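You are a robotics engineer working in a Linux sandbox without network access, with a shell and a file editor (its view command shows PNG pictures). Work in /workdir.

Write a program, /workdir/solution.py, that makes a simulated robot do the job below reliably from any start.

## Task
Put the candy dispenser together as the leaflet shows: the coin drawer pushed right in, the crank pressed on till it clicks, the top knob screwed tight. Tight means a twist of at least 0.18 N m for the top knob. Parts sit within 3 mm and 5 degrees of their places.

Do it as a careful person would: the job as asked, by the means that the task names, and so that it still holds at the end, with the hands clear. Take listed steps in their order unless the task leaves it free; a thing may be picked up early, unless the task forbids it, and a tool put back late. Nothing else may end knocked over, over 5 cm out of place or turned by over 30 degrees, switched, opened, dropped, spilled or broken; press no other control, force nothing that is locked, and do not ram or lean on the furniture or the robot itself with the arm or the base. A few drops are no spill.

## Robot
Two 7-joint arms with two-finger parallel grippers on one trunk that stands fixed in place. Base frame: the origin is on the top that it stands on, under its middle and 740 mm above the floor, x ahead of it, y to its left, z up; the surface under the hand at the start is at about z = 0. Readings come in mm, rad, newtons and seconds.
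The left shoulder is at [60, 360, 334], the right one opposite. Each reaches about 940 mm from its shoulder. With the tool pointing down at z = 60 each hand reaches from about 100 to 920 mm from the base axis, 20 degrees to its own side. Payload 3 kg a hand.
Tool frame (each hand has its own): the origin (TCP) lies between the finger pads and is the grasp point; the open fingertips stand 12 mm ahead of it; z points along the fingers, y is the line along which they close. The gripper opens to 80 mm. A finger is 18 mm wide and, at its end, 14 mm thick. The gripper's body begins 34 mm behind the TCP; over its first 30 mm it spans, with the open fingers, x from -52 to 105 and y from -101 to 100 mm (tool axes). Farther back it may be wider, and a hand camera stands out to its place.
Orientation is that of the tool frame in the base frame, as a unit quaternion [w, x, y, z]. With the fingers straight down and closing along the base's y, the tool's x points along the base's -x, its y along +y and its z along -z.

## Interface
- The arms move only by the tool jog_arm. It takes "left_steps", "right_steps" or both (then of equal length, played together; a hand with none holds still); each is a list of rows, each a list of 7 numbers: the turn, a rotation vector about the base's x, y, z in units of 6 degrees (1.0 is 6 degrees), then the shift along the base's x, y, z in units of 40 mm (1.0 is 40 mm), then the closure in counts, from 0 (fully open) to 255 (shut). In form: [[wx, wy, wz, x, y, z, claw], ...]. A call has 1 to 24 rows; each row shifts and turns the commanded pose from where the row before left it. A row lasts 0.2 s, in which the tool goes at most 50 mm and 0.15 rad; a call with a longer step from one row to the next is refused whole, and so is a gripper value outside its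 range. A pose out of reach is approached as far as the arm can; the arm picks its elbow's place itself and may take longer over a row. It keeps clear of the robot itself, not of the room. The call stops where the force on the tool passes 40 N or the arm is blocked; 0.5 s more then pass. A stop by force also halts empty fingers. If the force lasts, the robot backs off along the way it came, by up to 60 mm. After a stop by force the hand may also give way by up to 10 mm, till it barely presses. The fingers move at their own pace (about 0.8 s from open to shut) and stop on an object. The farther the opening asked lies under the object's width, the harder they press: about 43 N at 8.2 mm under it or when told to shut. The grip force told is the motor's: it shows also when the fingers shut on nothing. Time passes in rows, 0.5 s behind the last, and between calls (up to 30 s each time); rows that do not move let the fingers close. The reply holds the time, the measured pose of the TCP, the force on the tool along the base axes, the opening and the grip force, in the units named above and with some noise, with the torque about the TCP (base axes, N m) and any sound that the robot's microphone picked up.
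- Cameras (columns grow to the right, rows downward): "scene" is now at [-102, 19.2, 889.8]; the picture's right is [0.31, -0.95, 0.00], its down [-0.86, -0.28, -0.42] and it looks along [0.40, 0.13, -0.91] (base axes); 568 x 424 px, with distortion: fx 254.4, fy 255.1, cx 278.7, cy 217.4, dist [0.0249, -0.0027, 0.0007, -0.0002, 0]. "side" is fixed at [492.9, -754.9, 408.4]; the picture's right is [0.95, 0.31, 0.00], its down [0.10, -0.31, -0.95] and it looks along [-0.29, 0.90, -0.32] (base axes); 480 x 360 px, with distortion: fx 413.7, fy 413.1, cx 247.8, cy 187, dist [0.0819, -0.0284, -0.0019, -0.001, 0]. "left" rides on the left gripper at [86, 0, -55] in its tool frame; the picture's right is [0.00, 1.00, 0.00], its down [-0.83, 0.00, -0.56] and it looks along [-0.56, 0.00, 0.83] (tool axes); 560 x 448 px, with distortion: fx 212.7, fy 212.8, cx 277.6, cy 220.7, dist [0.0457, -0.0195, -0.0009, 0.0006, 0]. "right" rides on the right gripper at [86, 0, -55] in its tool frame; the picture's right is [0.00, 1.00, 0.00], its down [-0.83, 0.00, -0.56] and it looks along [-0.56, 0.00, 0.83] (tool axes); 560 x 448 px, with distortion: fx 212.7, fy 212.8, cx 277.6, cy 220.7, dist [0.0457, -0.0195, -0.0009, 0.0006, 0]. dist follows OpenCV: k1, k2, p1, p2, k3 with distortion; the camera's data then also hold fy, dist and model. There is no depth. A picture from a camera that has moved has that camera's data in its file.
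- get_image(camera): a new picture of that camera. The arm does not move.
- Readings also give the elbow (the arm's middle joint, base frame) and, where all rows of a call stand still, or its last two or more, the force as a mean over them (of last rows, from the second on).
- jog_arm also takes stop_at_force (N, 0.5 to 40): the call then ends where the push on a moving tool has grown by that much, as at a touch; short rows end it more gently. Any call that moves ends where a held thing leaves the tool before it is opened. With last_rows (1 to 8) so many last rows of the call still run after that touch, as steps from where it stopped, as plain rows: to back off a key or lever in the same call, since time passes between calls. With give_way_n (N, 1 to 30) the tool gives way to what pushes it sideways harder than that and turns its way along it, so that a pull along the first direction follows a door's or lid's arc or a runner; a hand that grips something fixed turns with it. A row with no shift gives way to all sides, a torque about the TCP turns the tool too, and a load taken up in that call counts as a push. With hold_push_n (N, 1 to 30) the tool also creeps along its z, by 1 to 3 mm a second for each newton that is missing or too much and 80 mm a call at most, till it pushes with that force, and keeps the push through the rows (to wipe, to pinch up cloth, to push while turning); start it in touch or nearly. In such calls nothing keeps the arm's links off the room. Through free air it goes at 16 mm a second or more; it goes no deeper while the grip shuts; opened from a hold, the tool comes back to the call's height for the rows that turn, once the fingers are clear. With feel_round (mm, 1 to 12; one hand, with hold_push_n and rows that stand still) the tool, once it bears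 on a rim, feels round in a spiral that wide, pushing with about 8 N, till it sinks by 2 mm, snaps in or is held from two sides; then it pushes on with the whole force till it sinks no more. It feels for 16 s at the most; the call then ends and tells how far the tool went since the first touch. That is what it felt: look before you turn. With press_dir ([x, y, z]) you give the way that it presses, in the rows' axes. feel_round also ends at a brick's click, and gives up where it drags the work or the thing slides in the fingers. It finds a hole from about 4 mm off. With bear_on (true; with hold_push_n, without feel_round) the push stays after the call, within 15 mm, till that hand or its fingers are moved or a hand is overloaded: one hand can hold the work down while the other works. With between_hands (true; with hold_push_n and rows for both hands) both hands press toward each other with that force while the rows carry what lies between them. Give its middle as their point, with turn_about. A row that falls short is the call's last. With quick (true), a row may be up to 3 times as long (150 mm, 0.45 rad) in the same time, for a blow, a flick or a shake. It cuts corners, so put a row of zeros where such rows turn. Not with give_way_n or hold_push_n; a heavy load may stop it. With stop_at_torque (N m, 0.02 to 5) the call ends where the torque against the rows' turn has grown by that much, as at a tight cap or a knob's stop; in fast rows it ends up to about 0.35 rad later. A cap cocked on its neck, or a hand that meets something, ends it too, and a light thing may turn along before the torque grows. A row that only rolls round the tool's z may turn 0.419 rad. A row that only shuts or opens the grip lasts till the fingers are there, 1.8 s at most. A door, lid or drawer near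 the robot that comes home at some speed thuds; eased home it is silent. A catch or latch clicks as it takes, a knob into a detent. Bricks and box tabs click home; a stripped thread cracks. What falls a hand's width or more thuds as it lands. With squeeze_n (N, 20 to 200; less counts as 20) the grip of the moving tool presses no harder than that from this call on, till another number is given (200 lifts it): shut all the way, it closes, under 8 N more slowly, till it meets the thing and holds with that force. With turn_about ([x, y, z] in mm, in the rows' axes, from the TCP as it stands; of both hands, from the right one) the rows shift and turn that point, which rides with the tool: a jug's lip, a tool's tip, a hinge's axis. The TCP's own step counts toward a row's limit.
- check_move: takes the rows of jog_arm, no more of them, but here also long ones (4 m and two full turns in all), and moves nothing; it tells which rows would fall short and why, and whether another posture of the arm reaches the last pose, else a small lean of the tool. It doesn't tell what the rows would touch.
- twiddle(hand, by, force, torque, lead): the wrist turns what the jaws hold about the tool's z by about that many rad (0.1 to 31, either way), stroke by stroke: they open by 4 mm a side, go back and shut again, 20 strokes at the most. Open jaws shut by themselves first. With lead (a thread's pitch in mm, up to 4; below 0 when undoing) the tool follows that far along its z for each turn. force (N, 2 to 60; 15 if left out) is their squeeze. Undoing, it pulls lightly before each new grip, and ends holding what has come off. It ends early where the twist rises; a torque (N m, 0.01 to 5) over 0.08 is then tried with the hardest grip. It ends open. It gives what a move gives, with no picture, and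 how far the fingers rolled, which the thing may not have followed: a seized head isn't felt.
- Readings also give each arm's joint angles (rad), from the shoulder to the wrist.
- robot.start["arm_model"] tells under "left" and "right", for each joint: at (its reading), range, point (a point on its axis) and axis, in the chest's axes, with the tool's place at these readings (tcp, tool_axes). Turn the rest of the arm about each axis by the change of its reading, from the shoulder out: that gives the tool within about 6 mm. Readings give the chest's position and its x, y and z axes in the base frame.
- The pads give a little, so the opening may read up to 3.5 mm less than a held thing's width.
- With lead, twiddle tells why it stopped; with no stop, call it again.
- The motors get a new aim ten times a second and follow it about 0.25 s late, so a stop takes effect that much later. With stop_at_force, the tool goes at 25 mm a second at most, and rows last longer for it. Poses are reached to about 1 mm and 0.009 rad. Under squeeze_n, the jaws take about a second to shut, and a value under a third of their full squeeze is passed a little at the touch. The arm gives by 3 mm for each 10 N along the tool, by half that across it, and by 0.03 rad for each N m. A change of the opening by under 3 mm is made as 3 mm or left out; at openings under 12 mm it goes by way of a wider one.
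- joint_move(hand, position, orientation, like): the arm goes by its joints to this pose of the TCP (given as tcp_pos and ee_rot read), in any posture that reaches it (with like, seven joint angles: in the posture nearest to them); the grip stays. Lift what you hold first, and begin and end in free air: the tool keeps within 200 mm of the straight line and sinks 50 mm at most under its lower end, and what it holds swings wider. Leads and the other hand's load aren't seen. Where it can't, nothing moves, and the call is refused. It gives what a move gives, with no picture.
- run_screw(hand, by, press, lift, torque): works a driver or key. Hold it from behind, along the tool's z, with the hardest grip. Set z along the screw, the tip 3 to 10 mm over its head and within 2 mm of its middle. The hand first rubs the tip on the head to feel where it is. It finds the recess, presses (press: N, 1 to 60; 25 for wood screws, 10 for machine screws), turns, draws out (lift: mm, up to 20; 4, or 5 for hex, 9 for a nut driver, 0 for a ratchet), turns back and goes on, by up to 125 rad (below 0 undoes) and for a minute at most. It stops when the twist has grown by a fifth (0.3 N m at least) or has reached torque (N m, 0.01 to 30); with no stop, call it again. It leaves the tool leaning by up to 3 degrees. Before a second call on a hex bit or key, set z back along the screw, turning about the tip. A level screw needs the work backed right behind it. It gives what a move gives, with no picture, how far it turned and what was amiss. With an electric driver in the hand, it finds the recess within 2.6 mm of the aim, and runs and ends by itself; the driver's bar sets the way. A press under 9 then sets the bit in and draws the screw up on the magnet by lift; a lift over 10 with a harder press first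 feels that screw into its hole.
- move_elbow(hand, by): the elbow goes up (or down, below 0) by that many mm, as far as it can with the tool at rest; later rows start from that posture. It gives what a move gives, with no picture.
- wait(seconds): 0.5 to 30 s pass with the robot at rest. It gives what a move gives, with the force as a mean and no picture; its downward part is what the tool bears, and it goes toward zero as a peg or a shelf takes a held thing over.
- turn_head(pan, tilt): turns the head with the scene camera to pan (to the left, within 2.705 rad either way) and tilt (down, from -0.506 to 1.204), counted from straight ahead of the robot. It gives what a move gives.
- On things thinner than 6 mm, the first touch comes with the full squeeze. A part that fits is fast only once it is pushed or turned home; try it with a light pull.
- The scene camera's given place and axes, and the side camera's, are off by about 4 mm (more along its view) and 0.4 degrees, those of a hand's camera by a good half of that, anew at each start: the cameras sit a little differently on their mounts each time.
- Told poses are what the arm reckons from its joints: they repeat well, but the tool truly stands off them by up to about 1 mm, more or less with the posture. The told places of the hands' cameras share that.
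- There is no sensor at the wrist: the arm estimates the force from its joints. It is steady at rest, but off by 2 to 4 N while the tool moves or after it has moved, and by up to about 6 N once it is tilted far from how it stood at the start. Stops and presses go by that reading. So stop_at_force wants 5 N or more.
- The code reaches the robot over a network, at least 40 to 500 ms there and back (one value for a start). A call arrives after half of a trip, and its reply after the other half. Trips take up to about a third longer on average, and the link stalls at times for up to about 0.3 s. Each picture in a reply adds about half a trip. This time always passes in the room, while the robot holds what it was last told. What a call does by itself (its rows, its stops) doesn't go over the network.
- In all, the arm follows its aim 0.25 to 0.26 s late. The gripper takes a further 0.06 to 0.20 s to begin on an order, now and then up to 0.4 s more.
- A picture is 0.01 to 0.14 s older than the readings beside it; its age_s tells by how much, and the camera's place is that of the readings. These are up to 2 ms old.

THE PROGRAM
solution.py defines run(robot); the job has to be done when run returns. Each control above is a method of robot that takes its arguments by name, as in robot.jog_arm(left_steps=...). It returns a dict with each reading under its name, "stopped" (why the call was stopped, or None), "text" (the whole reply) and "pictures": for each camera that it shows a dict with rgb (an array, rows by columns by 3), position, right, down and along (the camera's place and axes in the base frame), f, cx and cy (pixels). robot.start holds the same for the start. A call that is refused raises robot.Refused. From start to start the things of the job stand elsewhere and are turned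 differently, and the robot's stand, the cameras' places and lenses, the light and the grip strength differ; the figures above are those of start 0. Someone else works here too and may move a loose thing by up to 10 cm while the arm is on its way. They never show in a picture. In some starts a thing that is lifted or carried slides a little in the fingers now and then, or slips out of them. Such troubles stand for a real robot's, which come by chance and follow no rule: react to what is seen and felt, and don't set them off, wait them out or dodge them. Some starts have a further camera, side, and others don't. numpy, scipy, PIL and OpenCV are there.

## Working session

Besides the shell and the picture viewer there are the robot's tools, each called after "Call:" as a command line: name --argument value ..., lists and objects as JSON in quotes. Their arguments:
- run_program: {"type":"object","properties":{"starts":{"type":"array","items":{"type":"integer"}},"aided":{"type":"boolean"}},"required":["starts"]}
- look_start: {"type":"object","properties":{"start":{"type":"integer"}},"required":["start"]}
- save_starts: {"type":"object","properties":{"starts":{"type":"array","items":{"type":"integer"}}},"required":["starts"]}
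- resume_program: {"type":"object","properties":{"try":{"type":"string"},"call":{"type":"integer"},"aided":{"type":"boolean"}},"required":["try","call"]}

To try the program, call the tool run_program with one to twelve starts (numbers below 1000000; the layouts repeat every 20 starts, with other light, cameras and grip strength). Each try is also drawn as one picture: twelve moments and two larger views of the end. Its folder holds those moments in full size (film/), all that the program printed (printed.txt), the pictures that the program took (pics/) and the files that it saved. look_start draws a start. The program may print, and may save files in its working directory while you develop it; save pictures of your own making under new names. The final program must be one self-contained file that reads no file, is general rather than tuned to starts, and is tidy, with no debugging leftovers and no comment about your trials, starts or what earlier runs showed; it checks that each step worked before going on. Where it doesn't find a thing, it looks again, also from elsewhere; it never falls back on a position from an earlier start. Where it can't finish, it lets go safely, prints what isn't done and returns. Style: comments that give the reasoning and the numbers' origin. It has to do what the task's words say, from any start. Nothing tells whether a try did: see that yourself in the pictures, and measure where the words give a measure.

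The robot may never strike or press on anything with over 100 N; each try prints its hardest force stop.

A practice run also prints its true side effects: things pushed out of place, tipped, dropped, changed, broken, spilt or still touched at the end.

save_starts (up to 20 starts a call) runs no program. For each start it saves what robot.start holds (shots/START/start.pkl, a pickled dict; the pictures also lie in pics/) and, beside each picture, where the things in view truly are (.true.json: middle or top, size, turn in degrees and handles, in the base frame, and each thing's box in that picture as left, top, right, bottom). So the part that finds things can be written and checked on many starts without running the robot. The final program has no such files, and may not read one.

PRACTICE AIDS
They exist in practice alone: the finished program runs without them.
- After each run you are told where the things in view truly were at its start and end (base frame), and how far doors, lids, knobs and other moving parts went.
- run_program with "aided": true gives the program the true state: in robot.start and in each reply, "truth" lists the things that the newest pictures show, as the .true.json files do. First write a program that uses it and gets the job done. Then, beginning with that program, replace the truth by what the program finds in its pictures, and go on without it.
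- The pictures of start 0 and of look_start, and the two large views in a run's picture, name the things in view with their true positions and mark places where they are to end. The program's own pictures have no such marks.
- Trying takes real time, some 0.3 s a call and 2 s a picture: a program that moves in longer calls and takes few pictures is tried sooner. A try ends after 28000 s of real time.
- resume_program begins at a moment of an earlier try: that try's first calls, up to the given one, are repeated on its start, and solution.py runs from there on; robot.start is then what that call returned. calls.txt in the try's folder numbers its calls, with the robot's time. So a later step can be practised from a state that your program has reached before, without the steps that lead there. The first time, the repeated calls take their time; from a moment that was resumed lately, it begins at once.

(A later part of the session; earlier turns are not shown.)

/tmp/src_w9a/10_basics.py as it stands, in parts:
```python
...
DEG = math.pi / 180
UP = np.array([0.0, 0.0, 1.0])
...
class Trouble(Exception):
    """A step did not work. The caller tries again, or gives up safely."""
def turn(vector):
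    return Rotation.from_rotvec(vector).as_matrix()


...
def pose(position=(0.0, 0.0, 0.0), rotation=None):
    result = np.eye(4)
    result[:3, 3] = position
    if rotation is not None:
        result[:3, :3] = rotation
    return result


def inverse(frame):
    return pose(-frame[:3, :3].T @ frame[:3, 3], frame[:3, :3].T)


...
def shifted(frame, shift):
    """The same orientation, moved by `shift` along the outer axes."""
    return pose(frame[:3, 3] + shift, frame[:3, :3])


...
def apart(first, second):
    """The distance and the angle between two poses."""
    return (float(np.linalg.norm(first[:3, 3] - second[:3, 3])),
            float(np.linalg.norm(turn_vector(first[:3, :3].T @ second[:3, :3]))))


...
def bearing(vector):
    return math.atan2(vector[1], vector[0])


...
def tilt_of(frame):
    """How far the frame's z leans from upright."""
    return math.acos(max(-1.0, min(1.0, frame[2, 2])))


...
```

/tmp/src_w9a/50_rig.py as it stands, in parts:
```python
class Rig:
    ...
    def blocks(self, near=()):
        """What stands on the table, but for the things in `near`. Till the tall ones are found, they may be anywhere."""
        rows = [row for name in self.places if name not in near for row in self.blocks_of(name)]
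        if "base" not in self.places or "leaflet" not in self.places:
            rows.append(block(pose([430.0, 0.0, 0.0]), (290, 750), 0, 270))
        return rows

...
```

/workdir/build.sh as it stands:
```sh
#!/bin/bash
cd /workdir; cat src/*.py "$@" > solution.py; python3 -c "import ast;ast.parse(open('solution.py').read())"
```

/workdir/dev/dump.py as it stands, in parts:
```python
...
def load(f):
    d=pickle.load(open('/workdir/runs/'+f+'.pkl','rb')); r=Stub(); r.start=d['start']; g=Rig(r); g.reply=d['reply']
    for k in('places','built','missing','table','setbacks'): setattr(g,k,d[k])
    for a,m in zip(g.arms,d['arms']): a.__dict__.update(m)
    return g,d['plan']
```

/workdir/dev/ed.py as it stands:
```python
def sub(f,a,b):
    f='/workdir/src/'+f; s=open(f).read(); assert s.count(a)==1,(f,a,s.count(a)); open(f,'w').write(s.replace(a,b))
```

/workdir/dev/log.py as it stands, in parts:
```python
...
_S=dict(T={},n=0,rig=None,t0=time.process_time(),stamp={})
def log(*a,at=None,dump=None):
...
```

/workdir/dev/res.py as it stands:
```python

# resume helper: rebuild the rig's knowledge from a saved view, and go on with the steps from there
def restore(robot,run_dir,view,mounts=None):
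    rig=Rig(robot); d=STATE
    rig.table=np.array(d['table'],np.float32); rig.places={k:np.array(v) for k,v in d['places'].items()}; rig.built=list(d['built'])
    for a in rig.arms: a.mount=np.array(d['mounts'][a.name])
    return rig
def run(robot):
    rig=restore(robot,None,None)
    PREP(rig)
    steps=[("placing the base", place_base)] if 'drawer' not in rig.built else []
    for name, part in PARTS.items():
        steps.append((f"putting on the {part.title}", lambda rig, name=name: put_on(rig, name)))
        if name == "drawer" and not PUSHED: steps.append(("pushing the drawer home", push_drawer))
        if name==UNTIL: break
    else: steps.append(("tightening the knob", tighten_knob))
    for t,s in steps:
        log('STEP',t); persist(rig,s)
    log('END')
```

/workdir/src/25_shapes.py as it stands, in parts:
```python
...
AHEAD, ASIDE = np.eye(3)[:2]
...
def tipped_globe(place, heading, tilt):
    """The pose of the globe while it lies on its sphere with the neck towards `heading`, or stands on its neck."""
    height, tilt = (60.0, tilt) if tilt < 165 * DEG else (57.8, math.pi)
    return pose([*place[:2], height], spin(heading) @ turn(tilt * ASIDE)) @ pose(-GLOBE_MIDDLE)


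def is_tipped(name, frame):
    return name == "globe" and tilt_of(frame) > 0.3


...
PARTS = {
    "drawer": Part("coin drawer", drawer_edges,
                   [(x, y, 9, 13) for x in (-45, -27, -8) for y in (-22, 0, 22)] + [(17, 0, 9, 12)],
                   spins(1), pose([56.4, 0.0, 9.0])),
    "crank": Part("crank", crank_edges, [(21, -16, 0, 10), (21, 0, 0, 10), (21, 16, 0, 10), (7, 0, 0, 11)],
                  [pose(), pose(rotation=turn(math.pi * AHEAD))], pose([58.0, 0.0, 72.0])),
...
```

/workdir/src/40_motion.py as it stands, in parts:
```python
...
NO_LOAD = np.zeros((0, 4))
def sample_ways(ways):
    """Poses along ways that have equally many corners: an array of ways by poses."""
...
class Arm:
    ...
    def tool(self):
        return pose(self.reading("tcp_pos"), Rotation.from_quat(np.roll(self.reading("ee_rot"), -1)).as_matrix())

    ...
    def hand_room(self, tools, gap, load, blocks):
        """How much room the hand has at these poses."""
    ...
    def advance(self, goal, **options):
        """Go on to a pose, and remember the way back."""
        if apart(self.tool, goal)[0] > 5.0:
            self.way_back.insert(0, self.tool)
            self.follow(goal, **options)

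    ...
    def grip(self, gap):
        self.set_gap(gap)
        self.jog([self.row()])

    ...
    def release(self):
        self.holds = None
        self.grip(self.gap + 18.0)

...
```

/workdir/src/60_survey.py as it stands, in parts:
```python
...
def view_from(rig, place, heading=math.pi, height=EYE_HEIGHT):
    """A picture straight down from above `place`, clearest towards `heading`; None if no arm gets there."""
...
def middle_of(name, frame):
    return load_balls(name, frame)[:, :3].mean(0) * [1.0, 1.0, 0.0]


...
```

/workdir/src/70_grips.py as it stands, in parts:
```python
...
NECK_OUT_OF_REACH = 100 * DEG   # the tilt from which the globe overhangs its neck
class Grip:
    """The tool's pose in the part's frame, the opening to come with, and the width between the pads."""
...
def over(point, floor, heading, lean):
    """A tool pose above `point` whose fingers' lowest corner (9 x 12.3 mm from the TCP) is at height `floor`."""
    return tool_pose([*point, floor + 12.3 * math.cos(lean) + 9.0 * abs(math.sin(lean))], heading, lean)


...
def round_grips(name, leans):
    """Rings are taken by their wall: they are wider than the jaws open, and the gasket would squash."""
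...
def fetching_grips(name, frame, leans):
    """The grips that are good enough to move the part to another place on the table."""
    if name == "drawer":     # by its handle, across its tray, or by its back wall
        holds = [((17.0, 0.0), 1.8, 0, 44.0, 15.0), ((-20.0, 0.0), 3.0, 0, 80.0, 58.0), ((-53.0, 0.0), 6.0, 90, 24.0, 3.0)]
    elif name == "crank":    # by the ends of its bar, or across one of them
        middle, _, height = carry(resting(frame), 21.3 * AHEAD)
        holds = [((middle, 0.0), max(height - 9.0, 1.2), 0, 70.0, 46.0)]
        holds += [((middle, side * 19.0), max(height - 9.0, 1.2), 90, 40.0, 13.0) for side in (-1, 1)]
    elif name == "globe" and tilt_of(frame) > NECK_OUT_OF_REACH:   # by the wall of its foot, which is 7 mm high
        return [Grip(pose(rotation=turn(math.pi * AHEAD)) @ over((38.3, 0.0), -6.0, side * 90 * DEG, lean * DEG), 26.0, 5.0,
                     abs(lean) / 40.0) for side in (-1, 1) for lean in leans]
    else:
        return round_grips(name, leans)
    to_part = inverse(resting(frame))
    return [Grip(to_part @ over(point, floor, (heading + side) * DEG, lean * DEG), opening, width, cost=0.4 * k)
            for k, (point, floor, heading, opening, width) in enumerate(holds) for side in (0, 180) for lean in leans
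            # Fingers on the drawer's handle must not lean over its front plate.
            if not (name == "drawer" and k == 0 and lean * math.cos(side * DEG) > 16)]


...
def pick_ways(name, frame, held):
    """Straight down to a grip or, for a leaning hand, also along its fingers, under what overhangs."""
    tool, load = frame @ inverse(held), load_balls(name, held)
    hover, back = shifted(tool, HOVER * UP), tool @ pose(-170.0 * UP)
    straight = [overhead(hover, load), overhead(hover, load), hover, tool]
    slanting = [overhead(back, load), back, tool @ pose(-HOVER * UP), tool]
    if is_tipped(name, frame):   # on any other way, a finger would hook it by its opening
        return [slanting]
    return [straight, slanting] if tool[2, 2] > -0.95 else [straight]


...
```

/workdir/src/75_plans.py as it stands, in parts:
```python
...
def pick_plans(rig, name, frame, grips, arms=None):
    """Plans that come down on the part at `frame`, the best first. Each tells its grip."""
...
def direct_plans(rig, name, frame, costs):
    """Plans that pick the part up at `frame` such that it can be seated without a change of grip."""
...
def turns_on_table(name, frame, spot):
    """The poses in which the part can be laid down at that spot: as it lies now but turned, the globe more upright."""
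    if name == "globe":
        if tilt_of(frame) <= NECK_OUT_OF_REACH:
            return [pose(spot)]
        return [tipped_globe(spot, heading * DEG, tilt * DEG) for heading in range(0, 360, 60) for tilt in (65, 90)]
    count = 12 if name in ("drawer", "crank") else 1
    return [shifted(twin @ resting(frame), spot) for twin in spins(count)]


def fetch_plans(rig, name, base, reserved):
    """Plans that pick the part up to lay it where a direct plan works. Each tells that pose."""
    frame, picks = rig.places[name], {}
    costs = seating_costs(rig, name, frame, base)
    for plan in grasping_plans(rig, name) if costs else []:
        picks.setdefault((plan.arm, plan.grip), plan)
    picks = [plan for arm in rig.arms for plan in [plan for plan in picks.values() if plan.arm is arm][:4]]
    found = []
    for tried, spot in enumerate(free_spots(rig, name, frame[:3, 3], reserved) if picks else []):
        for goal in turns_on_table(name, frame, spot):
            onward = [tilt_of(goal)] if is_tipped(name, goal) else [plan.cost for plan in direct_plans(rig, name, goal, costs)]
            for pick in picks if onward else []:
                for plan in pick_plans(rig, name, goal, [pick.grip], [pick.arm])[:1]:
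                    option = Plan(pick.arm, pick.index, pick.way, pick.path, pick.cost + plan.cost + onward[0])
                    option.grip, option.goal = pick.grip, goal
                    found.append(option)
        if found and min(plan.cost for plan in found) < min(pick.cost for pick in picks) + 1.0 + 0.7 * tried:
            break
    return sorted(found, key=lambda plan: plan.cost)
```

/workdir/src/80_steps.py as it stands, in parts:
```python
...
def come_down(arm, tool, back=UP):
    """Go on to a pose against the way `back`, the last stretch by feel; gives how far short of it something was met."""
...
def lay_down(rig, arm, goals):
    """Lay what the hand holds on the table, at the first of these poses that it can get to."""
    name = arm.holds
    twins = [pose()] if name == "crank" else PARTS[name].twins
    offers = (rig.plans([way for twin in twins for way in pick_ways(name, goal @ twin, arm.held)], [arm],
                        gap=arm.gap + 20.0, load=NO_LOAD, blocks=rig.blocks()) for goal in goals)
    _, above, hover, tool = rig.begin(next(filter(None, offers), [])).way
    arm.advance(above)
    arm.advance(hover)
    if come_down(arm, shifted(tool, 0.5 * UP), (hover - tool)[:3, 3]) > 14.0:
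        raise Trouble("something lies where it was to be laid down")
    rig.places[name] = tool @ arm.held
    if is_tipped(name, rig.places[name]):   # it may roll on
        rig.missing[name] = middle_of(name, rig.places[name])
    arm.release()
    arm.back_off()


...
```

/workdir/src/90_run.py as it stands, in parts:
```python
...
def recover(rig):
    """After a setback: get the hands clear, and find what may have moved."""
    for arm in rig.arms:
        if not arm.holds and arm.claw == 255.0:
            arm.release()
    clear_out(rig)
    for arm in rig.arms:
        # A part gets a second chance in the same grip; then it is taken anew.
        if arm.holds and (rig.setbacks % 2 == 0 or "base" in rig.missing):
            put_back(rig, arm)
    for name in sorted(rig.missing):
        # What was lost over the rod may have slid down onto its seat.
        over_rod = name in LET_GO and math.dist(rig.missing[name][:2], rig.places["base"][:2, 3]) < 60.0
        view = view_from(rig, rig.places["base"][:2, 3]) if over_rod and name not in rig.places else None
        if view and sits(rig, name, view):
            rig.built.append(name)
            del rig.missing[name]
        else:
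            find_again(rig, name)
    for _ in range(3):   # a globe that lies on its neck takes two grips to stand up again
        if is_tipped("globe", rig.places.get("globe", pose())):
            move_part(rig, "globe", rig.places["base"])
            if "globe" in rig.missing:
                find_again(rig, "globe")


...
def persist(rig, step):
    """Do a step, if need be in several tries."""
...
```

```bash
cd /workdir && cat dev/ed.py && grep -n "def is_tipped" -A6 src/*.py && grep -n "def tipped_globe" -A10 src/*.py && tail -8 runs/039_start140/calls.txt | cut -c1-160 && head -3 runs/039_start140/calls.txt | cut -c1-160 && ls runs/039_start140/*.pkl | tail -3; cat dev/log.py
```

```text
def sub(f,a,b):
    f='/workdir/src/'+f; s=open(f).read(); assert s.count(a)==1,(f,a,s.count(a)); open(f,'w').write(s.replace(a,b))
src/25_shapes.py:138:def is_tipped(name, frame):
src/25_shapes.py-139-    return name == "globe" and tilt_of(frame) > 0.3
src/25_shapes.py-140-
src/25_shapes.py-141-
src/25_shapes.py-142-def ring_edges(eye, up):
src/25_shapes.py-143-    return (circle(40.7, 10.6, METAL) + circle(34.5, 11.0, METAL, inner=True)).facing(eye)
src/25_shapes.py-144-
src/25_shapes.py:132:def tipped_globe(place, heading, tilt):
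src/25_shapes.py-133-    """The pose of the globe while it lies on its sphere with the neck towards `heading`, or stands on its neck."""
src/25_shapes.py-134-    height, tilt = (60.0, tilt) if tilt < 165 * DEG else (57.8, math.pi)
src/25_shapes.py-135-    return pose([*place[:2], height], spin(heading) @ turn(tilt * ASIDE)) @ pose(-GLOBE_MIDDLE)
src/25_shapes.py-136-
src/25_shapes.py-137-
src/25_shapes.py-138-def is_tipped(name, frame):
src/25_shapes.py-139-    return name == "globe" and tilt_of(frame) > 0.3
src/25_shapes.py-140-
src/25_shapes.py-141-
src/25_shapes.py-142-def ring_edges(eye, up):
639 1248.5 s jog_arm
640 1248.5 s get_image
641 1251.1 s jog_arm
642 1262.5 s joint_move
643 1264.2 s joint_move
644 1264.2 s check_move
645 1265.0 s jog_arm
646 1265.0 s get_image
1 1.2 s jog_arm
2 2.1 s jog_arm
3 4.2 s joint_move
runs/039_start140/v032.pkl
runs/039_start140/v033.pkl
runs/039_start140/v034.pkl


import pickle,time
np.set_printoptions(precision=1,suppress=True,linewidth=200)
NAMES={'candy dispenser base':'base','coin drawer':'drawer','dispenser crank':'crank','dispensing wheel':'wheel','guard plate':'guard','globe gasket':'gasket','dispenser globe':'globe','top ring':'ring','dispenser dome':'dome','top knob':'knob','leaflet':'leaflet'}
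MID=dict(base=[3,0,134],drawer=[-14,0,11],crank=[14,0,0],wheel=[0,0,11],guard=[0,0,9],gasket=[0,0,4.7],globe=[0,0,52.5],ring=[0,0,5.5],dome=[0,0,14],knob=[0,0,13],leaflet=[0,0,133])
_S=dict(T={},n=0,rig=None,t0=time.process_time(),stamp={})
def log(*a,at=None,dump=None):
    g=_S['rig']
    if dump is not None:
        _S['d']=_S.get('d',0)+1; a=a+('[d%02d]'%_S['d'],)
        pickle.dump(dict(reply={k:v for k,v in g.reply.items() if k not in('pictures',)},start={k:v for k,v in g.robot.start.items() if k!='pictures'},places=g.places,built=g.built,missing=g.missing,table=g.table,setbacks=g.setbacks,
          arms=[{k:getattr(m,k) for k in('holds','held','width','came_from','way_back','barred','mount','claw')} for m in g.arms],plan=(dump.arm.name,dump.way,dump.path) if dump!=1 else None),open('d%02d.pkl'%_S['d'],'wb'))
    s=' '.join('%.2f'%x if isinstance(x,(float,np.floating)) else str(x) for x in a)
    if at and at[1] is not None and at[0] in _S['T']:
        n,F=at; t=_S['T'][n]; d=np.array(t['centre'])-carry(F,MID[n])
        s+=' | true-est %s'%d
        if n in('base','drawer','crank','wheel','guard'): s+=' yaw %.0f'%(wrap(t['yaw']*DEG-(90*DEG if n in('base','drawer','crank') else 0)-bearing(F[:3,1])+90*DEG,(120 if n in('wheel','guard') else 180 if n=='crank' else 360)*DEG)/DEG)
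        if _S['stamp'][n]!=_S['n']: s+=' (old)'
    print('%4.0f/%3.0f v%d'%(g.reply.get('clock',0) if g else 0,time.process_time()-_S['t0'],_S['n']),s,flush=True)
def _take(r):
    for t in r.get('truth',[]): _S['T'][NAMES[t['name']]]=t; _S['stamp'][NAMES[t['name']]]=_S['n']
_init=Rig.__init__
def _i(s,robot): _init(s,robot); _S['rig']=s; _take(robot.start)
Rig.__init__=_i
def _picture(s,cam):
    r=s.robot.get_image(camera=cam); _S['n']+=1; _take(r); return r['pictures'][cam]
Rig.picture=_picture
_call=Rig.call
def _c(s,name,**k):
    try: _call(s,name,**k)
    finally:
        with open('full.txt','a') as f:
            h=k.get('hand') or ('left' if 'left_steps' in k else 'right'); r=s.reply
            rows=k.get(h+'_steps'); o={a:b for a,b in k.items() if not a.endswith('_steps') and a not in('like','orientation','position','hand')}
            f.write('%.1f v%d %s %s %s %s | pos %s F %s M %s gap %s | %s\n'%(r.get('clock',0),_S['n'],name,h,'' if rows is None else '%d rows d=%s claw %.0f'%(len(rows),np.sum(rows,0)[3:6]*40,rows[-1][6]),o or '',r.get(h+'_tcp_pos'),r.get(h+'_wrist_force'),r.get(h+'_moment'),r.get(h+'_finger_gap'),r.get('stopped') or ''))
        if s.reply.get('truth'): _take(s.reply)
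        for l in s.reply['text'].split('\n'):
            if l.startswith('heard') or 'felt' in l or ('stopped' in l and 'as much as was asked' not in l and 'twist' not in l): log('   >',l[:200])
Rig.call=_c
_look=Arm.look
def _l(s):
    v=_look(s); g=s.rig
    pickle.dump(dict(arm=s.name,rgb=v.rgb,f=v.focal[0],fy=v.focal[1],cx=v.centre[0],cy=v.centre[1],dist=v.dist,camera=v.camera,tool=v.tool,gap=v.gap,holds=s.holds,held=s.held,places=dict(g.places),built=list(g.built),T={k:t for k,t in _S['T'].items() if _S['stamp'][k]==_S['n']},other=s.other.balls(),table=g.table),open('v%03d.pkl'%_S['n'],'wb'))
    return v
Arm.look=_l
_cf=Arm.can_follow
def _can(s,goals):
    rb=s.rig.robot; poses=[s.tool,*goals]
    rows=[s.row(e[:3,3]-b[:3,3],turn_vector(e[:3,:3]@b[:3,:3].T)) for b,e in zip(poses,poses[1:])]
    t=rb.check_move(**{f"{s.name}_steps":rows})['text']; ok="would fall short" not in t
    if not ok: log('   > check',s.name,goals[-1][:3,3],'head %.0f lean %.0f'%(bearing(goals[-1][:3,0])/DEG,math.asin(goals[-1][2,0])/DEG),s.joints,t.replace('\n',' ')[:330])
    return ok
Arm.can_follow=_can
```

```bash
cd /workdir && awk '$1>=864 && $1<=876' runs/039_start140/full.txt | cut -c1-230; awk '$1>=962 && $1<=1000' runs/039_start140/full.txt | cut -c1-230
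python3 - <<'E'
exec(open('/workdir/dev/ed.py').read())
sub('90_run.py','''    for _ in range(3):   # a globe that lies on its neck takes two grips to stand up again
''','''    for _ in range(6):   # a globe that lies on its neck takes several grips to stand up again, as it tends to roll back
''')
sub('80_steps.py','''    rig.places[name] = tool @ arm.held
''','''    rig.places[name] = tool @ arm.held
    log("laid", name, round(tilt_of(rig.places[name]) / DEG), "lean", round(math.asin(tool[2, 0]) / DEG), "short", apart(arm.tool, tool)[0], at=(name, rig.places[name]))  #DBG
''')
E
cat > dev/e42.py <<'E'

def run(robot):
    rig=restore(robot,None,None)
    def step(rig):
        if not rig.setbacks: raise Trouble('start')
    def check():
        persist(rig,step)
        log('AFTER',rig.places['globe'][:3,3],tilt_of(rig.places['globe'])/DEG)
        view_from(rig,rig.places['globe'][:2,3]); log('TRUTH',_S['T']['globe'])
    rig.missing['globe']=rig.places['globe'][:3,3]
    check()
E
python3 dev/mkres.py 039_start140 34 && ./build.sh dev/log.py dev/state.py dev/res.py dev/e42.py
```

```text
865.0 v6 jog_arm left 5 rows d=[  -0.6    0.5 -104.6] claw 172  | pos [510.3, 345.1, 176.5] F [-1.2, -0.8, -1.5] M [0.08, -0.01, 0.05] gap 25.5 | 
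866.8 v7 jog_arm left 5 rows d=[  0.3  -0.6 -39.2] claw 172  | pos [510.6, 345.0, 137.6] F [0.0, -0.1, -0.8] M [0.0, 0.14, 0.09] gap 25.5 | 
869.8 v7 jog_arm left 12 rows d=[ -0.   -0.5 -26.3] claw 172 {'stop_at_force': 8.0} | pos [510.9, 345.4, 111.4] F [0.2, -0.8, -1.9] M [0.06, 0.24, 0.04] gap 25.5 | 
870.9 v7 jog_arm left 3 rows d=[-0.3 -0.9 -0.1] claw 172  | pos [510.2, 344.2, 111.6] F [0.3, -0.3, -1.7] M [0.07, 0.27, 0.05] gap 25.5 | 
871.9 v7 jog_arm left 1 rows d=[0. 0. 0.] claw 255  | pos [510.0, 344.4, 110.7] F [0.0, -0.6, -1.6] M [0.18, 0.26, 0.05] gap 9.5 | 
873.0 v7 jog_arm left 1 rows d=[0. 0. 0.] claw 172  | pos [510.2, 344.4, 110.9] F [-0.3, -0.8, -1.8] M [0.11, 0.14, 0.04] gap 25.5 | 
962.4 v13 jog_arm left 5 rows d=[ -18.5  -19.9 -101.3] claw 172  | pos [583.7, 304.1, 176.0] F [-0.8, -0.9, -1.3] M [0.01, 0.2, 0.04] gap 25.5 | 
964.2 v14 jog_arm left 5 rows d=[ -6.8  -6.9 -37.7] claw 172  | pos [577.3, 297.1, 138.3] F [-0.1, 0.0, -0.1] M [-0.01, 0.07, -0.06] gap 25.5 | 
967.2 v14 jog_arm left 12 rows d=[ -5.   -4.8 -25.1] claw 172 {'stop_at_force': 8.0} | pos [571.6, 292.7, 113.7] F [-0.5, -1.1, -0.1] M [0.15, 0.05, 0.03] gap 25.5 | 
968.4 v14 jog_arm left 3 rows d=[ 0.7 -0.4 -0.5] claw 172  | pos [572.6, 292.6, 112.8] F [-0.7, -0.9, -0.7] M [0.06, 0.02, 0.02] gap 25.5 | 
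969.5 v14 jog_arm left 3 rows d=[-0.3 -0.3  0.4] claw 172  | pos [571.6, 292.6, 113.7] F [-0.2, -1.1, -0.2] M [0.15, 0.02, 0.0] gap 25.5 | 
970.7 v14 jog_arm left 3 rows d=[ 0.7 -0.3 -0.5] claw 172  | pos [572.9, 291.9, 112.6] F [-0.7, -0.9, 0.4] M [-0.02, -0.01, 0.08] gap 25.5 | 
971.9 v14 jog_arm left 3 rows d=[-0.6  0.4  0.6] claw 172  | pos [572.5, 292.9, 113.7] F [-0.9, -1.3, 0.0] M [0.01, -0.06, 0.06] gap 25.5 | 
972.9 v14 jog_arm left 1 rows d=[0. 0. 0.] claw 255  | pos [572.4, 293.0, 113.6] F [-0.3, -1.1, 0.0] M [-0.01, 0.0, 0.08] gap 3.1 | 
976.9 v14 jog_arm left 17 rows d=[ 30.7  29.2 323.3] claw 255  | pos [602.7, 321.7, 436.9] F [0.8, -0.2, -3.1] M [-0.02, 0.19, 0.03] gap 3.1 | 
982.0 v14 joint_move left   | pos [584.2, 488.5, 408.7] F [2.2, -2.6, -4.6] M [-0.16, 0.14, -0.22] gap 3.1 | 
984.0 v14 jog_arm left 7 rows d=[  -0.1   -0.4 -289.8] claw 255  | pos [584.1, 487.2, 118.6] F [1.4, -2.9, -4.3] M [-0.18, 0.31, -0.26] gap 3.1 | 
985.1 v14 jog_arm left 3 rows d=[-67.5 -77.1 -19.1] claw 255  | pos [516.2, 410.2, 100.0] F [2.0, -4.0, -4.3] M [-0.03, 0.33, -0.34] gap 3.1 | 
986.7 v14 jog_arm left 5 rows d=[-24.6 -29.1  -7.2] claw 255  | pos [491.4, 381.2, 92.2] F [1.1, -3.0, -4.5] M [-0.24, 0.28, -0.13] gap 3.1 | 
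989.8 v14 jog_arm left 12 rows d=[-16.5 -19.5  -4.2] claw 255 {'stop_at_force': 8.0} | pos [476.2, 362.5, 89.6] F [1.3, -3.5, -2.6] M [-0.19, 0.3, -0.19] gap 3.1 | stopped in row 12 (left hand): the force on the tool changed by as
990.8 v14 jog_arm left 2 rows d=[-1.3 -0.8 -1.6] claw 255 {'stop_at_force': 8.0} | pos [475.6, 362.8, 89.2] F [1.8, -2.4, 0.3] M [-0.3, 0.18, -0.2] gap 3.1 | 
992.3 v14 jog_arm left 1 rows d=[0. 0. 0.] claw 188  | pos [475.7, 362.8, 89.1] F [1.2, -3.6, -2.7] M [-0.17, 0.28, -0.26] gap 21.1 | 
997.1 v14 jog_arm left 21 rows d=[108.5 125.7 319.6] claw 188  | pos [583.0, 487.4, 407.8] F [0.9, -2.5, -4.1] M [-0.24, 0.39, -0.21] gap 21.1 | 
[] ['base', 'leaflet', 'dome', 'guard', 'wheel', 'gasket', 'drawer', 'ring', 'knob', 'crank', 'globe'] None ['left', 'right']
```

Call:
resume_program --try "039_start140" --call 646 --aided true

```text
start 140: the program crashed; ended at 1798 s after 316 calls; force stops 0; side effects: none; picture: runs/040_start140/film.png
truly, at the start (base frame, mm): candy dispenser base middle [402.0, 8.0, 134.0], turned -79.0 degrees; dispensing wheel middle [105.0, 510.0, 11.0], turned 14.0 degrees; guard plate middle [224.0, -260.0, 9.0], turned -94.0 degrees; globe gasket middle [135.0, 20.0, 5.0], turned -177.0 degrees; dispenser globe middle [439.0, 307.0, 53.0], turned -180.0 degrees; top ring middle [371.0, -134.0, 6.0], turned -91.0 degrees; dispenser dome middle [386.0, 570.0, 14.0], turned 58.0 degrees; coin drawer middle [301.0, 313.0, 11.0], turned -11.0 degrees; dispenser crank middle [285.0, -102.0, 14.0], turned -115.0 degrees; top knob middle [69.0, -169.0, 13.0], turned 148.0 degrees; leaflet middle [593.0, -85.0, 133.0], turned -91.0 degrees
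truly, at the end (base frame, mm): candy dispenser base middle [402.0, 8.0, 134.0], turned -79.0 degrees; dispensing wheel middle [105.0, 510.0, 11.0], turned 14.0 degrees; guard plate middle [224.0, -260.0, 9.0], turned -94.0 degrees; globe gasket middle [135.0, 20.0, 5.0], turned -177.0 degrees; dispenser globe middle [614.0, 380.0, 60.0], turned -142.0 degrees; top ring middle [371.0, -134.0, 6.0], turned -91.0 degrees; dispenser dome middle [386.0, 571.0, 14.0], turned 58.0 degrees; coin drawer middle [301.0, 313.0, 11.0], turned -11.0 degrees; dispenser crank middle [285.0, -102.0, 14.0], turned -115.0 degrees; top knob middle [69.0, -169.0, 13.0], turned 148.0 degrees
3/ 68 v24 axis 4 0.23 0.52 0.18 [(0.38, 85, -55), (0.27, 90, -60), (0.26, 85, -50), (0.26, 85, -60), (0.24, 80, 130), (0.24, 70, -50)]
1493/ 69 v24 SETBACK no arm can get there [d05]
1509/ 70 v25 find dome 0.89 | true-est [-4.  1.  0.]
1509/ 72 v25 find drawer 0.82 | true-est [-7.4 -3.8  0. ] yaw -1
1509/ 73 v25 find globe 0.87 | true-est [ 5.  -1.   7.5]
1545/ 85 v29 axis 4 0.27 0.53 0.20 [(0.42, 85, -55), (0.29, 90, -60), (0.27, 85, -60), (0.27, 70, -55), (0.26, 110, 115), (0.26, 95, -60)]
1545/ 87 v29 SETBACK no arm can get there [d06]
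1580/ 91 v34 find dome 0.92 | true-est [-1.  1.  0.]
1580/ 93 v34 find drawer 0.87 | true-est [-1.4 -0.8  0. ] yaw -1
1580/ 94 v34 find globe 0.90 | true-est [ 2.  -1.   7.5]
1624/105 v38 axis 4 0.21 0.50 0.19 [(0.35, 85, -55), (0.28, 85, -60), (0.27, 90, -60), (0.26, 75, -50), (0.25, 110, 125), (0.25, 95, -60)]
1624/106 v38 SETBACK no arm can get there [d07]
1635/107 v39 find dome 0.92 | true-est [-4.  4.  0.]
1635/108 v39 find drawer 0.83 | true-est [-7.4 -3.8  0. ] yaw -1
1635/109 v39 find globe 0.87 | true-est [ 5.  -1.   7.5]
1672/120 v43 axis 4 0.24 0.57 0.20 [(0.43, 85, -55), (0.3, 90, -60), (0.3, 85, -60), (0.28, 85, -50), (0.26, 90, -40), (0.26, 75, -55)]
1672/121 v43 SETBACK no arm can get there [d08]
1686/122 v44 find dome 0.88 | true-est [-4.  1.  0.]
1686/124 v44 find drawer 0.82 | true-est [-4.4 -3.8  0. ] yaw -1
1686/124 v44 find globe 0.87 | true-est [ 5.  -4.   7.5]
1725/135 v48 axis 4 0.24 0.60 0.21 [(0.42, 85, -55), (0.32, 85, -50), (0.31, 90, -60), (0.29, 85, -60), (0.27, 80, -45), (0.26, 90, -40)]
1725/136 v48 SETBACK no arm can get there [d09]
1757/140 v53 find dome 0.91 | true-est [-1.  1.  0.]
1757/142 v53 find drawer 0.86 | true-est [-1.4 -0.8  0. ] yaw -1
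1757/142 v53 find globe 0.87 | true-est [ 2.  -1.   7.5]
1798/153 v57 axis 4 0.26 0.58 0.20 [(0.4, 85, -55), (0.3, 85, -50), (0.29, 90, -60), (0.27, 85, -60), (0.27, 80, -45), (0.25, 110, 125)]
1798/154 v57 SETBACK no arm can get there [d10]
Traceback (most recent call last):
  File "solution.py", line 2694, in run
    check()
    ~~~~~^^
  File "solution.py", line 2690, in check
    persist(rig,step)
    ~~~~~~~^^^^^^^^^^
  File "solution.py", line 2584, in persist
    raise Trouble(reason)
<run_path>.Trouble: no arm can get there
```

```bash
cd /workdir && cat dev/dump.py && sed -n 85,225p src/40_motion.py
```

```text
exec(open('/workdir/dev/vis.py').read())
import time
def log(*a,**k): print(*a)
class Stub:
    class Refused(Exception): pass
def load(f):
    d=pickle.load(open('/workdir/runs/'+f+'.pkl','rb')); r=Stub(); r.start=d['start']; g=Rig(r); g.reply=d['reply']
    for k in('places','built','missing','table','setbacks'): setattr(g,k,d[k])
    for a,m in zip(g.arms,d['arms']): a.__dict__.update(m)
    return g,d['plan']
    def load(self):
        return load_balls(self.holds, self.held) if self.holds in PARTS else NO_LOAD

    @property
    def aloft(self):
        return apart(self.tool, overhead(self.tool, self.load))[0] < 25.0

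    @property
    def other(self):
        return next(arm for arm in self.rig.arms if arm is not self)

    def balls(self, joints=None):
        """The centres and radii of the balls that cover the arm, its hand and its load, in one posture or many."""
        joints = self.joints if joints is None else joints
        hand = np.concatenate([hand_balls(self.gap), self.load])
        centres = np.concatenate([self.chain.balls(joints), place_balls(self.chain.frames(joints)[0], hand)], 1)
        return centres.reshape(-1, 3), np.tile(np.concatenate([Chain.SIZES, hand[:, 3]]), len(centres))

    def room_from(self, postures, centres, radii):
        """For each of the postures, how far it is from these balls."""
        own, sizes = self.balls(postures)
        return ball_gap(own.reshape(len(postures), -1, 3), sizes[:len(sizes) // len(postures)], centres, radii)

    # The margins below allow for the coarse balls and for things being known to about 5 mm.

    def hand_room(self, tools, gap, load, blocks):
        """How much room the hand has at these poses."""
        hand = np.concatenate([hand_balls(gap), load])
        centres = place_balls(tools, hand)
        margin = np.full(len(hand), 7.0)
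        margin[:6] = margin[len(hand) - len(load):] = 3.0
        body = slice(6, len(hand) - len(load))
        over_table = (centres[..., body, 2] - hand[body, 3]).min(-1)
        return np.min([room_left(centres, hand[:, 3] + margin, blocks), 10.0 * over_table,
                       room_left(centres, hand[:, 3] + 3.0, self.rig.fixed)], 0)

    def berth(self, tools, gap):
        """How far the hand stays out of what the robot shuns. It gives the fingertips 5 mm more."""
        hand = hand_balls(gap)[:-3]
        return ball_gap(place_balls(tools, hand), hand[:, 3] + 5.0 * (np.arange(len(hand)) < 2), *self.rig.shunned)

    def link_room(self, joints, gap, load, blocks, other):
        """How much room the links have in these postures, and the hand against the links of both arms."""
        links, sizes = self.chain.balls(joints), Chain.SIZES
        hand = np.concatenate([hand_balls(gap), load])
        centres = place_balls(self.chain.frames(joints)[0], hand)
        moving, wrist = slice(Chain.SHOULDER.stop, None), Chain.WRIST
        return np.min([
            room_left(links[:, moving], sizes[moving] + 12.0, blocks),
            room_left(links[:, 6:], sizes[6:] + 5.0, self.rig.fixed),
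            (links[..., 2] - sizes).min(1) - 15.0,
            ball_gap(centres, hand[:, 3], links[:, Chain.UPPER], sizes[Chain.UPPER]) - 8.0,
            ball_gap(links[:, wrist], sizes[wrist], links[:, Chain.SHOULDER], sizes[Chain.SHOULDER]) - 5.0,
            ball_gap(np.concatenate([links, centres], 1), np.concatenate([sizes, hand[:, 3]]), *other) - 15.0], 0)

    def plans(self, ways, gap, load, blocks, other, tall=(), here=False):
        """Those of the ways that the arm can follow, the best first; with `here`, from its present posture.

        The whole arm keeps off `blocks` and the balls `other`; only the hand may come close to `tall`.
        """
        poses = sample_ways(ways)
        hand_room, berth = self.hand_room(poses, gap, load, blocks).min(1), self.berth(poses, gap).min(1)
        blocks = blocks + list(tall)
        open_ways = np.flatnonzero((hand_room >= 0) & (berth > -2.0))
        if not len(open_ways):
            return []
        seeds = [self.joints[None] if here else np.vstack([self.joints, self.chain.seeds(poses[k, -1, :3, 3])])
                 for k in open_ways]
        index = np.repeat(open_ways, [len(group) for group in seeds])
        joints = np.concatenate(seeds)
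        # The posture is chosen where the way is deepest, and followed back to the beginning.
        order = list(range(poses.shape[1]))
        if not here:
            deepest = int(np.argmin(poses[open_ways[0], :, 2, 3]))
            joints = self.chain.solve(poses[index, deepest], joints, 24, ease=0.15)[0]
            for step in order[deepest::-1]:
                joints = self.chain.solve(poses[index, step], joints, 2)[0]
        path, room = np.zeros((len(index), 0, 7)), hand_room[index]
        slack, freedom = np.full(len(index), 9.0), np.full(len(index), 9.0)
        for step in order:
            joints, error, free = self.chain.solve(poses[index, step], joints, 2)
            slack = np.minimum(slack, np.minimum(joints - self.chain.low, self.chain.high - joints).min(1))
            freedom = np.minimum(freedom, free)
            room = np.minimum(room, self.link_room(joints, gap, load, blocks, other))
            keep = (error < 0.01) & (slack > 0.06) & (freedom > 0.07) & (room >= 0)
            path = np.concatenate([path, joints[:, None]], 1)
            index, path, joints, slack, freedom, room = (
                item[keep] for item in (index, path, joints, slack, freedom, room))
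            if not len(index):
                return []
        cost = (2.0 * np.maximum(1 - room / 30.0, 0) ** 2 + 3.0 * np.maximum(1 - slack / 0.45, 0) ** 2
                + 3.0 * np.maximum(1 - freedom / 0.25, 0) ** 2 + 0.08 * np.linalg.norm(path[:, 0] - self.joints, axis=1)
                + np.maximum(10.0 - berth[index], 0.0) ** 2 / 20.0)
        found = []
        for k in np.argsort(cost):
            known = any(plan.index == index[k] and np.abs(plan.path[0] - path[k, 0]).max() < 0.6 for plan in found)
            if not known and not self.is_barred(path[k]):
                found.append(Plan(self, int(index[k]), ways[index[k]], path[k], float(cost[k])))
        return found

    def is_barred(self, path):
        return any(np.abs(path[-1] - joints).max() < 0.25 for joints in self.barred)

    def row(self, shift=(0.0, 0.0, 0.0), swing=(0.0, 0.0, 0.0)):
        return [*(np.array(swing) / (6 * DEG)).tolist(), *(np.array(shift) / 40.0).tolist(), self.claw]

    def rows(self, start, end, pace):
        shift, swing = end[:3, 3] - start[:3, 3], turn_vector(end[:3, :3] @ start[:3, :3].T)
        count = max(1, math.ceil(max(np.linalg.norm(shift) / pace,
                                     np.linalg.norm(swing) / min(0.14, max(pace / 250.0, 0.02)))))
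        return [self.row(shift / count, swing / count)] * count

    def jog(self, rows, **options):
        """Play the rows; tells why they were stopped, or None."""
        for first in range(0, len(rows), 24):
            self.rig.call("jog_arm", **{f"{self.name}_steps": rows[first:first + 24]}, **options)
            if self.rig.reply["stopped"]:
                break
        return self.rig.reply["stopped"]

    def follow(self, *goals, pace=FAST, rest=0, gently=0.0):
        """Go through the poses on straight lines, slowly for the first `gently` mm.

        `rest` rows at the end let the arm come to rest.
        """
        rows, start = [], self.tool
        if gently:
            start = between(start, goals[0], min(gently / max(apart(start, goals[0])[0], 1.0), 1.0))
            rows = self.rows(self.tool, start, SLOW)
        for goal in goals:
            rows += self.rows(start, goal, pace) + [self.row()]   # a still row keeps the corner from being cut
            start = goal
        stopped = self.jog(rows[:-1] + [self.row()] * rest)
        distance, angle = apart(self.tool, start)
        if stopped or distance > 12.0 or angle > 0.1:
            raise Trouble(f"the {self.name} hand did not get where it was sent")

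    def advance(self, goal, **options):
        """Go on to a pose, and remember the way back."""
        if apart(self.tool, goal)[0] > 5.0:
            self.way_back.insert(0, self.tool)
```

```bash
cd /workdir && ./build.sh && cat > /tmp/q1.py <<'E'
exec(open('/workdir/dev/dump.py').read())
g,_=load('040_start140/d10')
F=g.places['globe']; print(F, tilt_of(F)/DEG, g.table)
for leans in ((0,), (-27, -14, 15, 30, 42, 51), (-32, -21, -7, 7, 22, 36, 46)):
    for gr in fetching_grips('globe',F,leans):
        best=[]
        for twin in PARTS['globe'].twins:
            for way in pick_ways('globe',F@twin,inverse(gr.tool)):
                P=sample_ways([way]); a=g.arms[0]
                best.append((round(a.hand_room(P,80.,NO_LOAD,g.blocks(('globe',))).min()), round(math.acos(-way[-1][2,2])/DEG), way[-1][:3,3].round()))
        best.sort(key=lambda b:-b[0])
        print(round(math.asin(gr.tool[2,0])/DEG),best[:3], len(pick_plans(g,'globe',F,[gr])))
E
OMP_NUM_THREADS=1 python3 /tmp/q1.py
```

```text
[[  0.07   0.8    0.59 583.08]
 [ -0.09   0.6   -0.8  420.85]
 [ -0.99   0.     0.11  54.81]
 [  0.     0.     0.     1.  ]] 83.68333327621671 [[ 684. -375.]
 [ 681.  423.]
 [ 666.  699.]
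 [ 663.  723.]
 [ 480.  744.]
 [ 267.  747.]
 [ 144.  747.]
 [ -60.  744.]
 [ -60. -261.]
 [ 132. -447.]
 [ 474. -450.]
 [ 684. -450.]]
0 [(-12, 84, array([649., 332.,  67.])), (-12, 84, array([649., 332.,  67.])), (-70, 84, array([649., 332.,  67.]))] 0
-27 [(61, 65, array([651., 330.,  67.])), (49, 61, array([651., 330.,  67.])), (16, 58, array([651., 330.,  67.]))] 0
-14 [(25, 72, array([650., 330.,  67.])), (5, 70, array([650., 330.,  67.])), (-8, 70, array([650., 330.,  67.]))] 0
15 [(-7, 73, array([650., 330.,  67.])), (-22, 73, array([650., 330.,  67.])), (-94, 71, array([650., 330.,  67.]))] 0
30 [(65, 63, array([651., 329.,  67.])), (55, 58, array([651., 329.,  67.])), (21, 55, array([651., 329.,  67.]))] 0
42 [(84, 56, array([651., 329.,  67.])), (83, 49, array([651., 329.,  67.])), (42, 44, array([651., 329.,  67.]))] 0
51 [(95, 52, array([651., 330.,  67.])), (94, 42, array([651., 330.,  67.])), (66, 35, array([651., 330.,  67.]))] 0
-32 [(86, 62, array([651., 329.,  67.])), (59, 57, array([651., 329.,  67.])), (24, 53, array([651., 329.,  67.]))] 0
-21 [(38, 66, array([651., 330.,  67.])), (28, 69, array([651., 330.,  67.])), (10, 63, array([651., 330.,  67.]))] 0
-7 [(13, 78, array([650., 331.,  67.])), (-1, 77, array([650., 331.,  67.])), (-9, 77, array([650., 331.,  67.]))] 0
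7 [(-92, 79, array([650., 331.,  67.])), (-92, 79, array([650., 331.,  67.])), (-146, 89, array([650., 331.,  67.]))] 0
22 [(33, 69, array([651., 330.,  67.])), (9, 65, array([651., 330.,  67.])), (-25, 62, array([651., 330.,  67.]))] 0
36 [(76, 60, array([651., 329.,  67.])), (68, 53, array([651., 329.,  67.])), (31, 49, array([651., 329.,  67.]))] 0
46 [(90, 54, array([651., 330.,  67.])), (88, 46, array([651., 330.,  67.])), (51, 40, array([651., 330.,  67.]))] 0
```

```bash
cd /workdir; grep -H -B3 "slipped\|slid in" runs/0[23]*/printed.txt | grep -v "find\|^--" | cut -c1-230 | tail -50
```

```text
runs/028_start116/printed.txt- 193/ 53 v18 lying crank 0.68 61 | true-est [-0.2  1.2 -0. ] yaw 2
runs/028_start116/printed.txt- 201/ 53 v18    > stopped in row 9 (left hand): the held thing left the tool; the commanded pose is now the measured one
runs/028_start116/printed.txt: 201/ 53 v18 SETBACK it slipped out of the fingers
runs/031_start120/printed.txt- 643/120 v41 holder right lean 30 0.13
runs/031_start120/printed.txt- 657/120 v42 base 0.66 417 | true-est [-0.5 -0.1 -0.6] yaw 0
runs/031_start120/printed.txt- 657/120 v42 in hand crank 45.20 (0.42, 52, array([-1.1, -0. ,  0.7]), array([ 0.2, -0.6, -0.1])) (0.62, 56, array([-1. , -0.8,  0.3]), array([ 0.8, -7.7, -0.6])) | true-est [-0.4 -0.8 -1.9] yaw -0
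runs/031_start120/printed.txt: 657/120 v42 SETBACK it slid in the fingers
runs/034_start103/printed.txt-  59/ 51 v6 lying globe 0.78 392 | true-est [ 0.9 -1.   0.5]
runs/034_start103/printed.txt-  68/ 51 v6    > stopped in row 8 (right hand): the held thing left the tool; the commanded pose is now the measured one
runs/034_start103/printed.txt:  68/ 51 v6 SETBACK it slipped out of the fingers [d01]
runs/034_start104/printed.txt- 530/ 82 v45 lying globe 0.51 386 | true-est [0.5 0.7 0.5]
runs/034_start104/printed.txt- 546/ 83 v45    > heard: thud
runs/034_start104/printed.txt- 546/ 83 v45    > stopped (left hand): the held thing left the tool; the commanded pose is now the measured one
runs/034_start104/printed.txt: 546/ 83 v45 SETBACK it slipped out of the fingers [d03]
runs/037_start121/printed.txt- 339/ 65 v27 lying wheel 0.99 225 | true-est [-0.3 -0.6 -0. ] yaw -0
runs/037_start121/printed.txt- 348/ 65 v27    > stopped in row 10 (left hand): the held thing left the tool; the commanded pose is now the measured one
runs/037_start121/printed.txt: 348/ 65 v27 SETBACK it slipped out of the fingers [d01]
runs/037_start121/printed.txt- 514/ 77 v46 lying globe 0.63 385 | true-est [1.  0.  0.5]
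runs/037_start121/printed.txt- 529/ 77 v46    > heard: thud
runs/037_start121/printed.txt- 529/ 77 v46    > stopped in row 12 (left hand): the held thing left the tool; the commanded pose is now the measured one
runs/037_start121/printed.txt: 529/ 77 v46 SETBACK it slipped out of the fingers [d02]
runs/037_start123/printed.txt- 111/ 69 v11 lying drawer 0.77 170 | true-est [ 1.5 -1.8 -0. ] yaw -0
runs/037_start123/printed.txt- 120/ 69 v11    > stopped in row 8 (left hand): the held thing left the tool; the commanded pose is now the measured one
runs/037_start123/printed.txt: 120/ 69 v11 SETBACK it slipped out of the fingers [d01]
runs/037_start137/printed.txt- 384/109 v29 lying crank 0.67 61 | true-est [-2.5 -2.8 -0. ] yaw -1
runs/037_start137/printed.txt- 398/109 v29    > heard: thud
runs/037_start137/printed.txt- 398/109 v29    > stopped in row 15 (left hand): the held thing left the tool; the commanded pose is now the measured one
runs/037_start137/printed.txt: 398/109 v29 SETBACK it slipped out of the fingers [d02]
```

```bash
cd /workdir && python3 - <<'E'
exec(open('/workdir/dev/ed.py').read())
sub('70_grips.py','''    elif name == "globe" and tilt_of(frame) > NECK_OUT_OF_REACH:   # by the wall of its foot, which is 7 mm high
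        return [Grip(pose(rotation=turn(math.pi * AHEAD)) @ over((38.3, 0.0), -6.0, side * 90 * DEG, lean * DEG), 26.0, 5.0,
                     abs(lean) / 40.0) for side in (-1, 1) for lean in leans]
''','''    elif is_tipped(name, frame):   # by its neck, which alone can stand it up, or else by the 7 mm high wall of its foot
        by_foot = [Grip(pose(rotation=turn(math.pi * AHEAD)) @ over((38.3, 0.0), -6.0, side * 90 * DEG, lean * DEG), 26.0, 5.0,
                        6.0 + abs(lean) / 40.0) for side in (-1, 1) for lean in leans]
        return by_foot + round_grips(name, leans) * (tilt_of(frame) < NECK_OUT_OF_REACH)
''')
sub('75_plans.py','''    if name == "globe":
        if tilt_of(frame) <= NECK_OUT_OF_REACH:
            return [pose(spot)]
        return [tipped_globe(spot, heading * DEG, tilt * DEG) for heading in range(0, 360, 60) for tilt in (65, 90)]
''','''    if is_tipped(name, frame):
        return [pose(spot)] + [tipped_globe(spot, heading * DEG, tilt * DEG) for heading in range(0, 360, 60) for tilt in (63, 84)]
''')
sub('75_plans.py','''            onward = [tilt_of(goal)] if is_tipped(name, goal) else [plan.cost for plan in direct_plans(rig, name, goal, costs)]
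''','''            if is_tipped(name, goal):   # from there it has yet to be stood up by its neck
                onward = [6.0 + tilt_of(goal) + plan.cost for plan in pick_plans(rig, name, goal, round_grips(name, (42,)))]
            else:
                onward = [plan.cost for plan in direct_plans(rig, name, goal, costs)]
''')
sub('80_steps.py','''    arm.advance(hover)
    if come_down(arm, shifted(tool, 0.5 * UP), (hover - tool)[:3, 3]) > 14.0:
        raise Trouble("something lies where it was to be laid down")
''','''    arm.advance(hover)
    rolls = is_tipped(name, tool @ arm.held)   # so it must not be dragged, and has to be found anew
    if come_down(arm, shifted(tool, 0.5 * UP), UP if rolls else (hover - tool)[:3, 3]) > 14.0:
        raise Trouble("something lies where it was to be laid down")
''')
sub('80_steps.py','''    if is_tipped(name, rig.places[name]):   # it may roll on
        rig.missing[name] = middle_of(name, rig.places[name])
    arm.release()
''','''    if rolls:
        rig.missing[name] = middle_of(name, rig.places[name])
        del arm.way_back[0]   # the way out leads along the fingers
    arm.release()
''')
E
grep -n "twins" src/25_shapes.py | head; grep -n "^PARTS" -A22 src/25_shapes.py | cut -c1-170
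./build.sh && cat > /tmp/q1.py <<'E'
exec(open('/workdir/dev/dump.py').read())
g,_=load('040_start140/d10')
t=time.time()
P=fetch_plans(g,'globe',g.places['base'],())
print(time.time()-t,len(P))
for p in P[:6]: print(p.arm.name,round(p.cost,1),p.grip.width,round(math.asin(p.grip.tool[2,0])/DEG),p.goal[:3,3].round(),round(tilt_of(p.goal)/DEG),round(bearing(p.goal[:3,2])/DEG))
E
OMP_NUM_THREADS=1 python3 /tmp/q1.py
```

```text
172:    """`balls` cover it, `twins` are the turns that leave it the same, `seat` is its pose on the base."""
174:    def __init__(self, title, edges, balls, twins, seat):
175:        self.title, self.edges, self.twins, self.seat = title, edges, twins, seat
180:PARTS = {
181-    "drawer": Part("coin drawer", drawer_edges,
182-                   [(x, y, 9, 13) for x in (-45, -27, -8) for y in (-22, 0, 22)] + [(17, 0, 9, 12)],
183-                   spins(1), pose([56.4, 0.0, 9.0])),
184-    "crank": Part("crank", crank_edges, [(21, -16, 0, 10), (21, 0, 0, 10), (21, 16, 0, 10), (7, 0, 0, 11)],
185-                  [pose(), pose(rotation=turn(math.pi * AHEAD))], pose([58.0, 0.0, 72.0])),
186-    "wheel": Part("dispensing wheel", wheel_edges, hoop_balls(30, 5, 11) + [(0, 0, 11, 15)],
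187-                  spins(3), pose(100.0 * UP, spin(90 * DEG))),
188-    "guard": Part("guard plate", guard_edges, hoop_balls(30, 2, 11) + [(0, 0, 9, 14)],
189-                  spins(3), pose(122.0 * UP, spin(90 * DEG))),
190-    "gasket": Part("globe gasket", gasket_edges, hoop_balls(41, 5, 9), spins(24), pose(122.0 * UP)),
191-    "globe": Part("globe", globe_edges, [(*GLOBE_MIDDLE, GLOBE_RADIUS)], spins(24), pose(126.5 * UP)),
192-    "ring": Part("top ring", ring_edges, hoop_balls(35, 5, 8), spins(24), pose(224.5 * UP)),
193-    "dome": Part("dome", dome_edges, hoop_balls(34, 5, 12) + [(0, 0, 14, 18)], spins(24), pose(231.0 * UP)),
194-    "knob": Part("top knob", knob_edges, [(0, 0, 13, 16)], spins(24), pose(259.0 * UP)),
195-}
56.174349784851074 49
left 24.8 5.0 27 [507. 581.  55.] 84 -60
left 24.9 5.0 27 [553. 431.  55.] 84 -120
left 25.0 5.0 32 [507. 581.  55.] 84 -60
left 25.0 5.0 32 [507. 581.  55.] 84 -60
left 25.1 5.0 32 [553. 431.  55.] 84 -120
left 25.1 5.0 27 [537. 439.  55.] 84 60
```

```bash
cd /workdir && ./build.sh dev/log.py dev/state.py dev/res.py dev/e42.py
```

```text
(no output)
```

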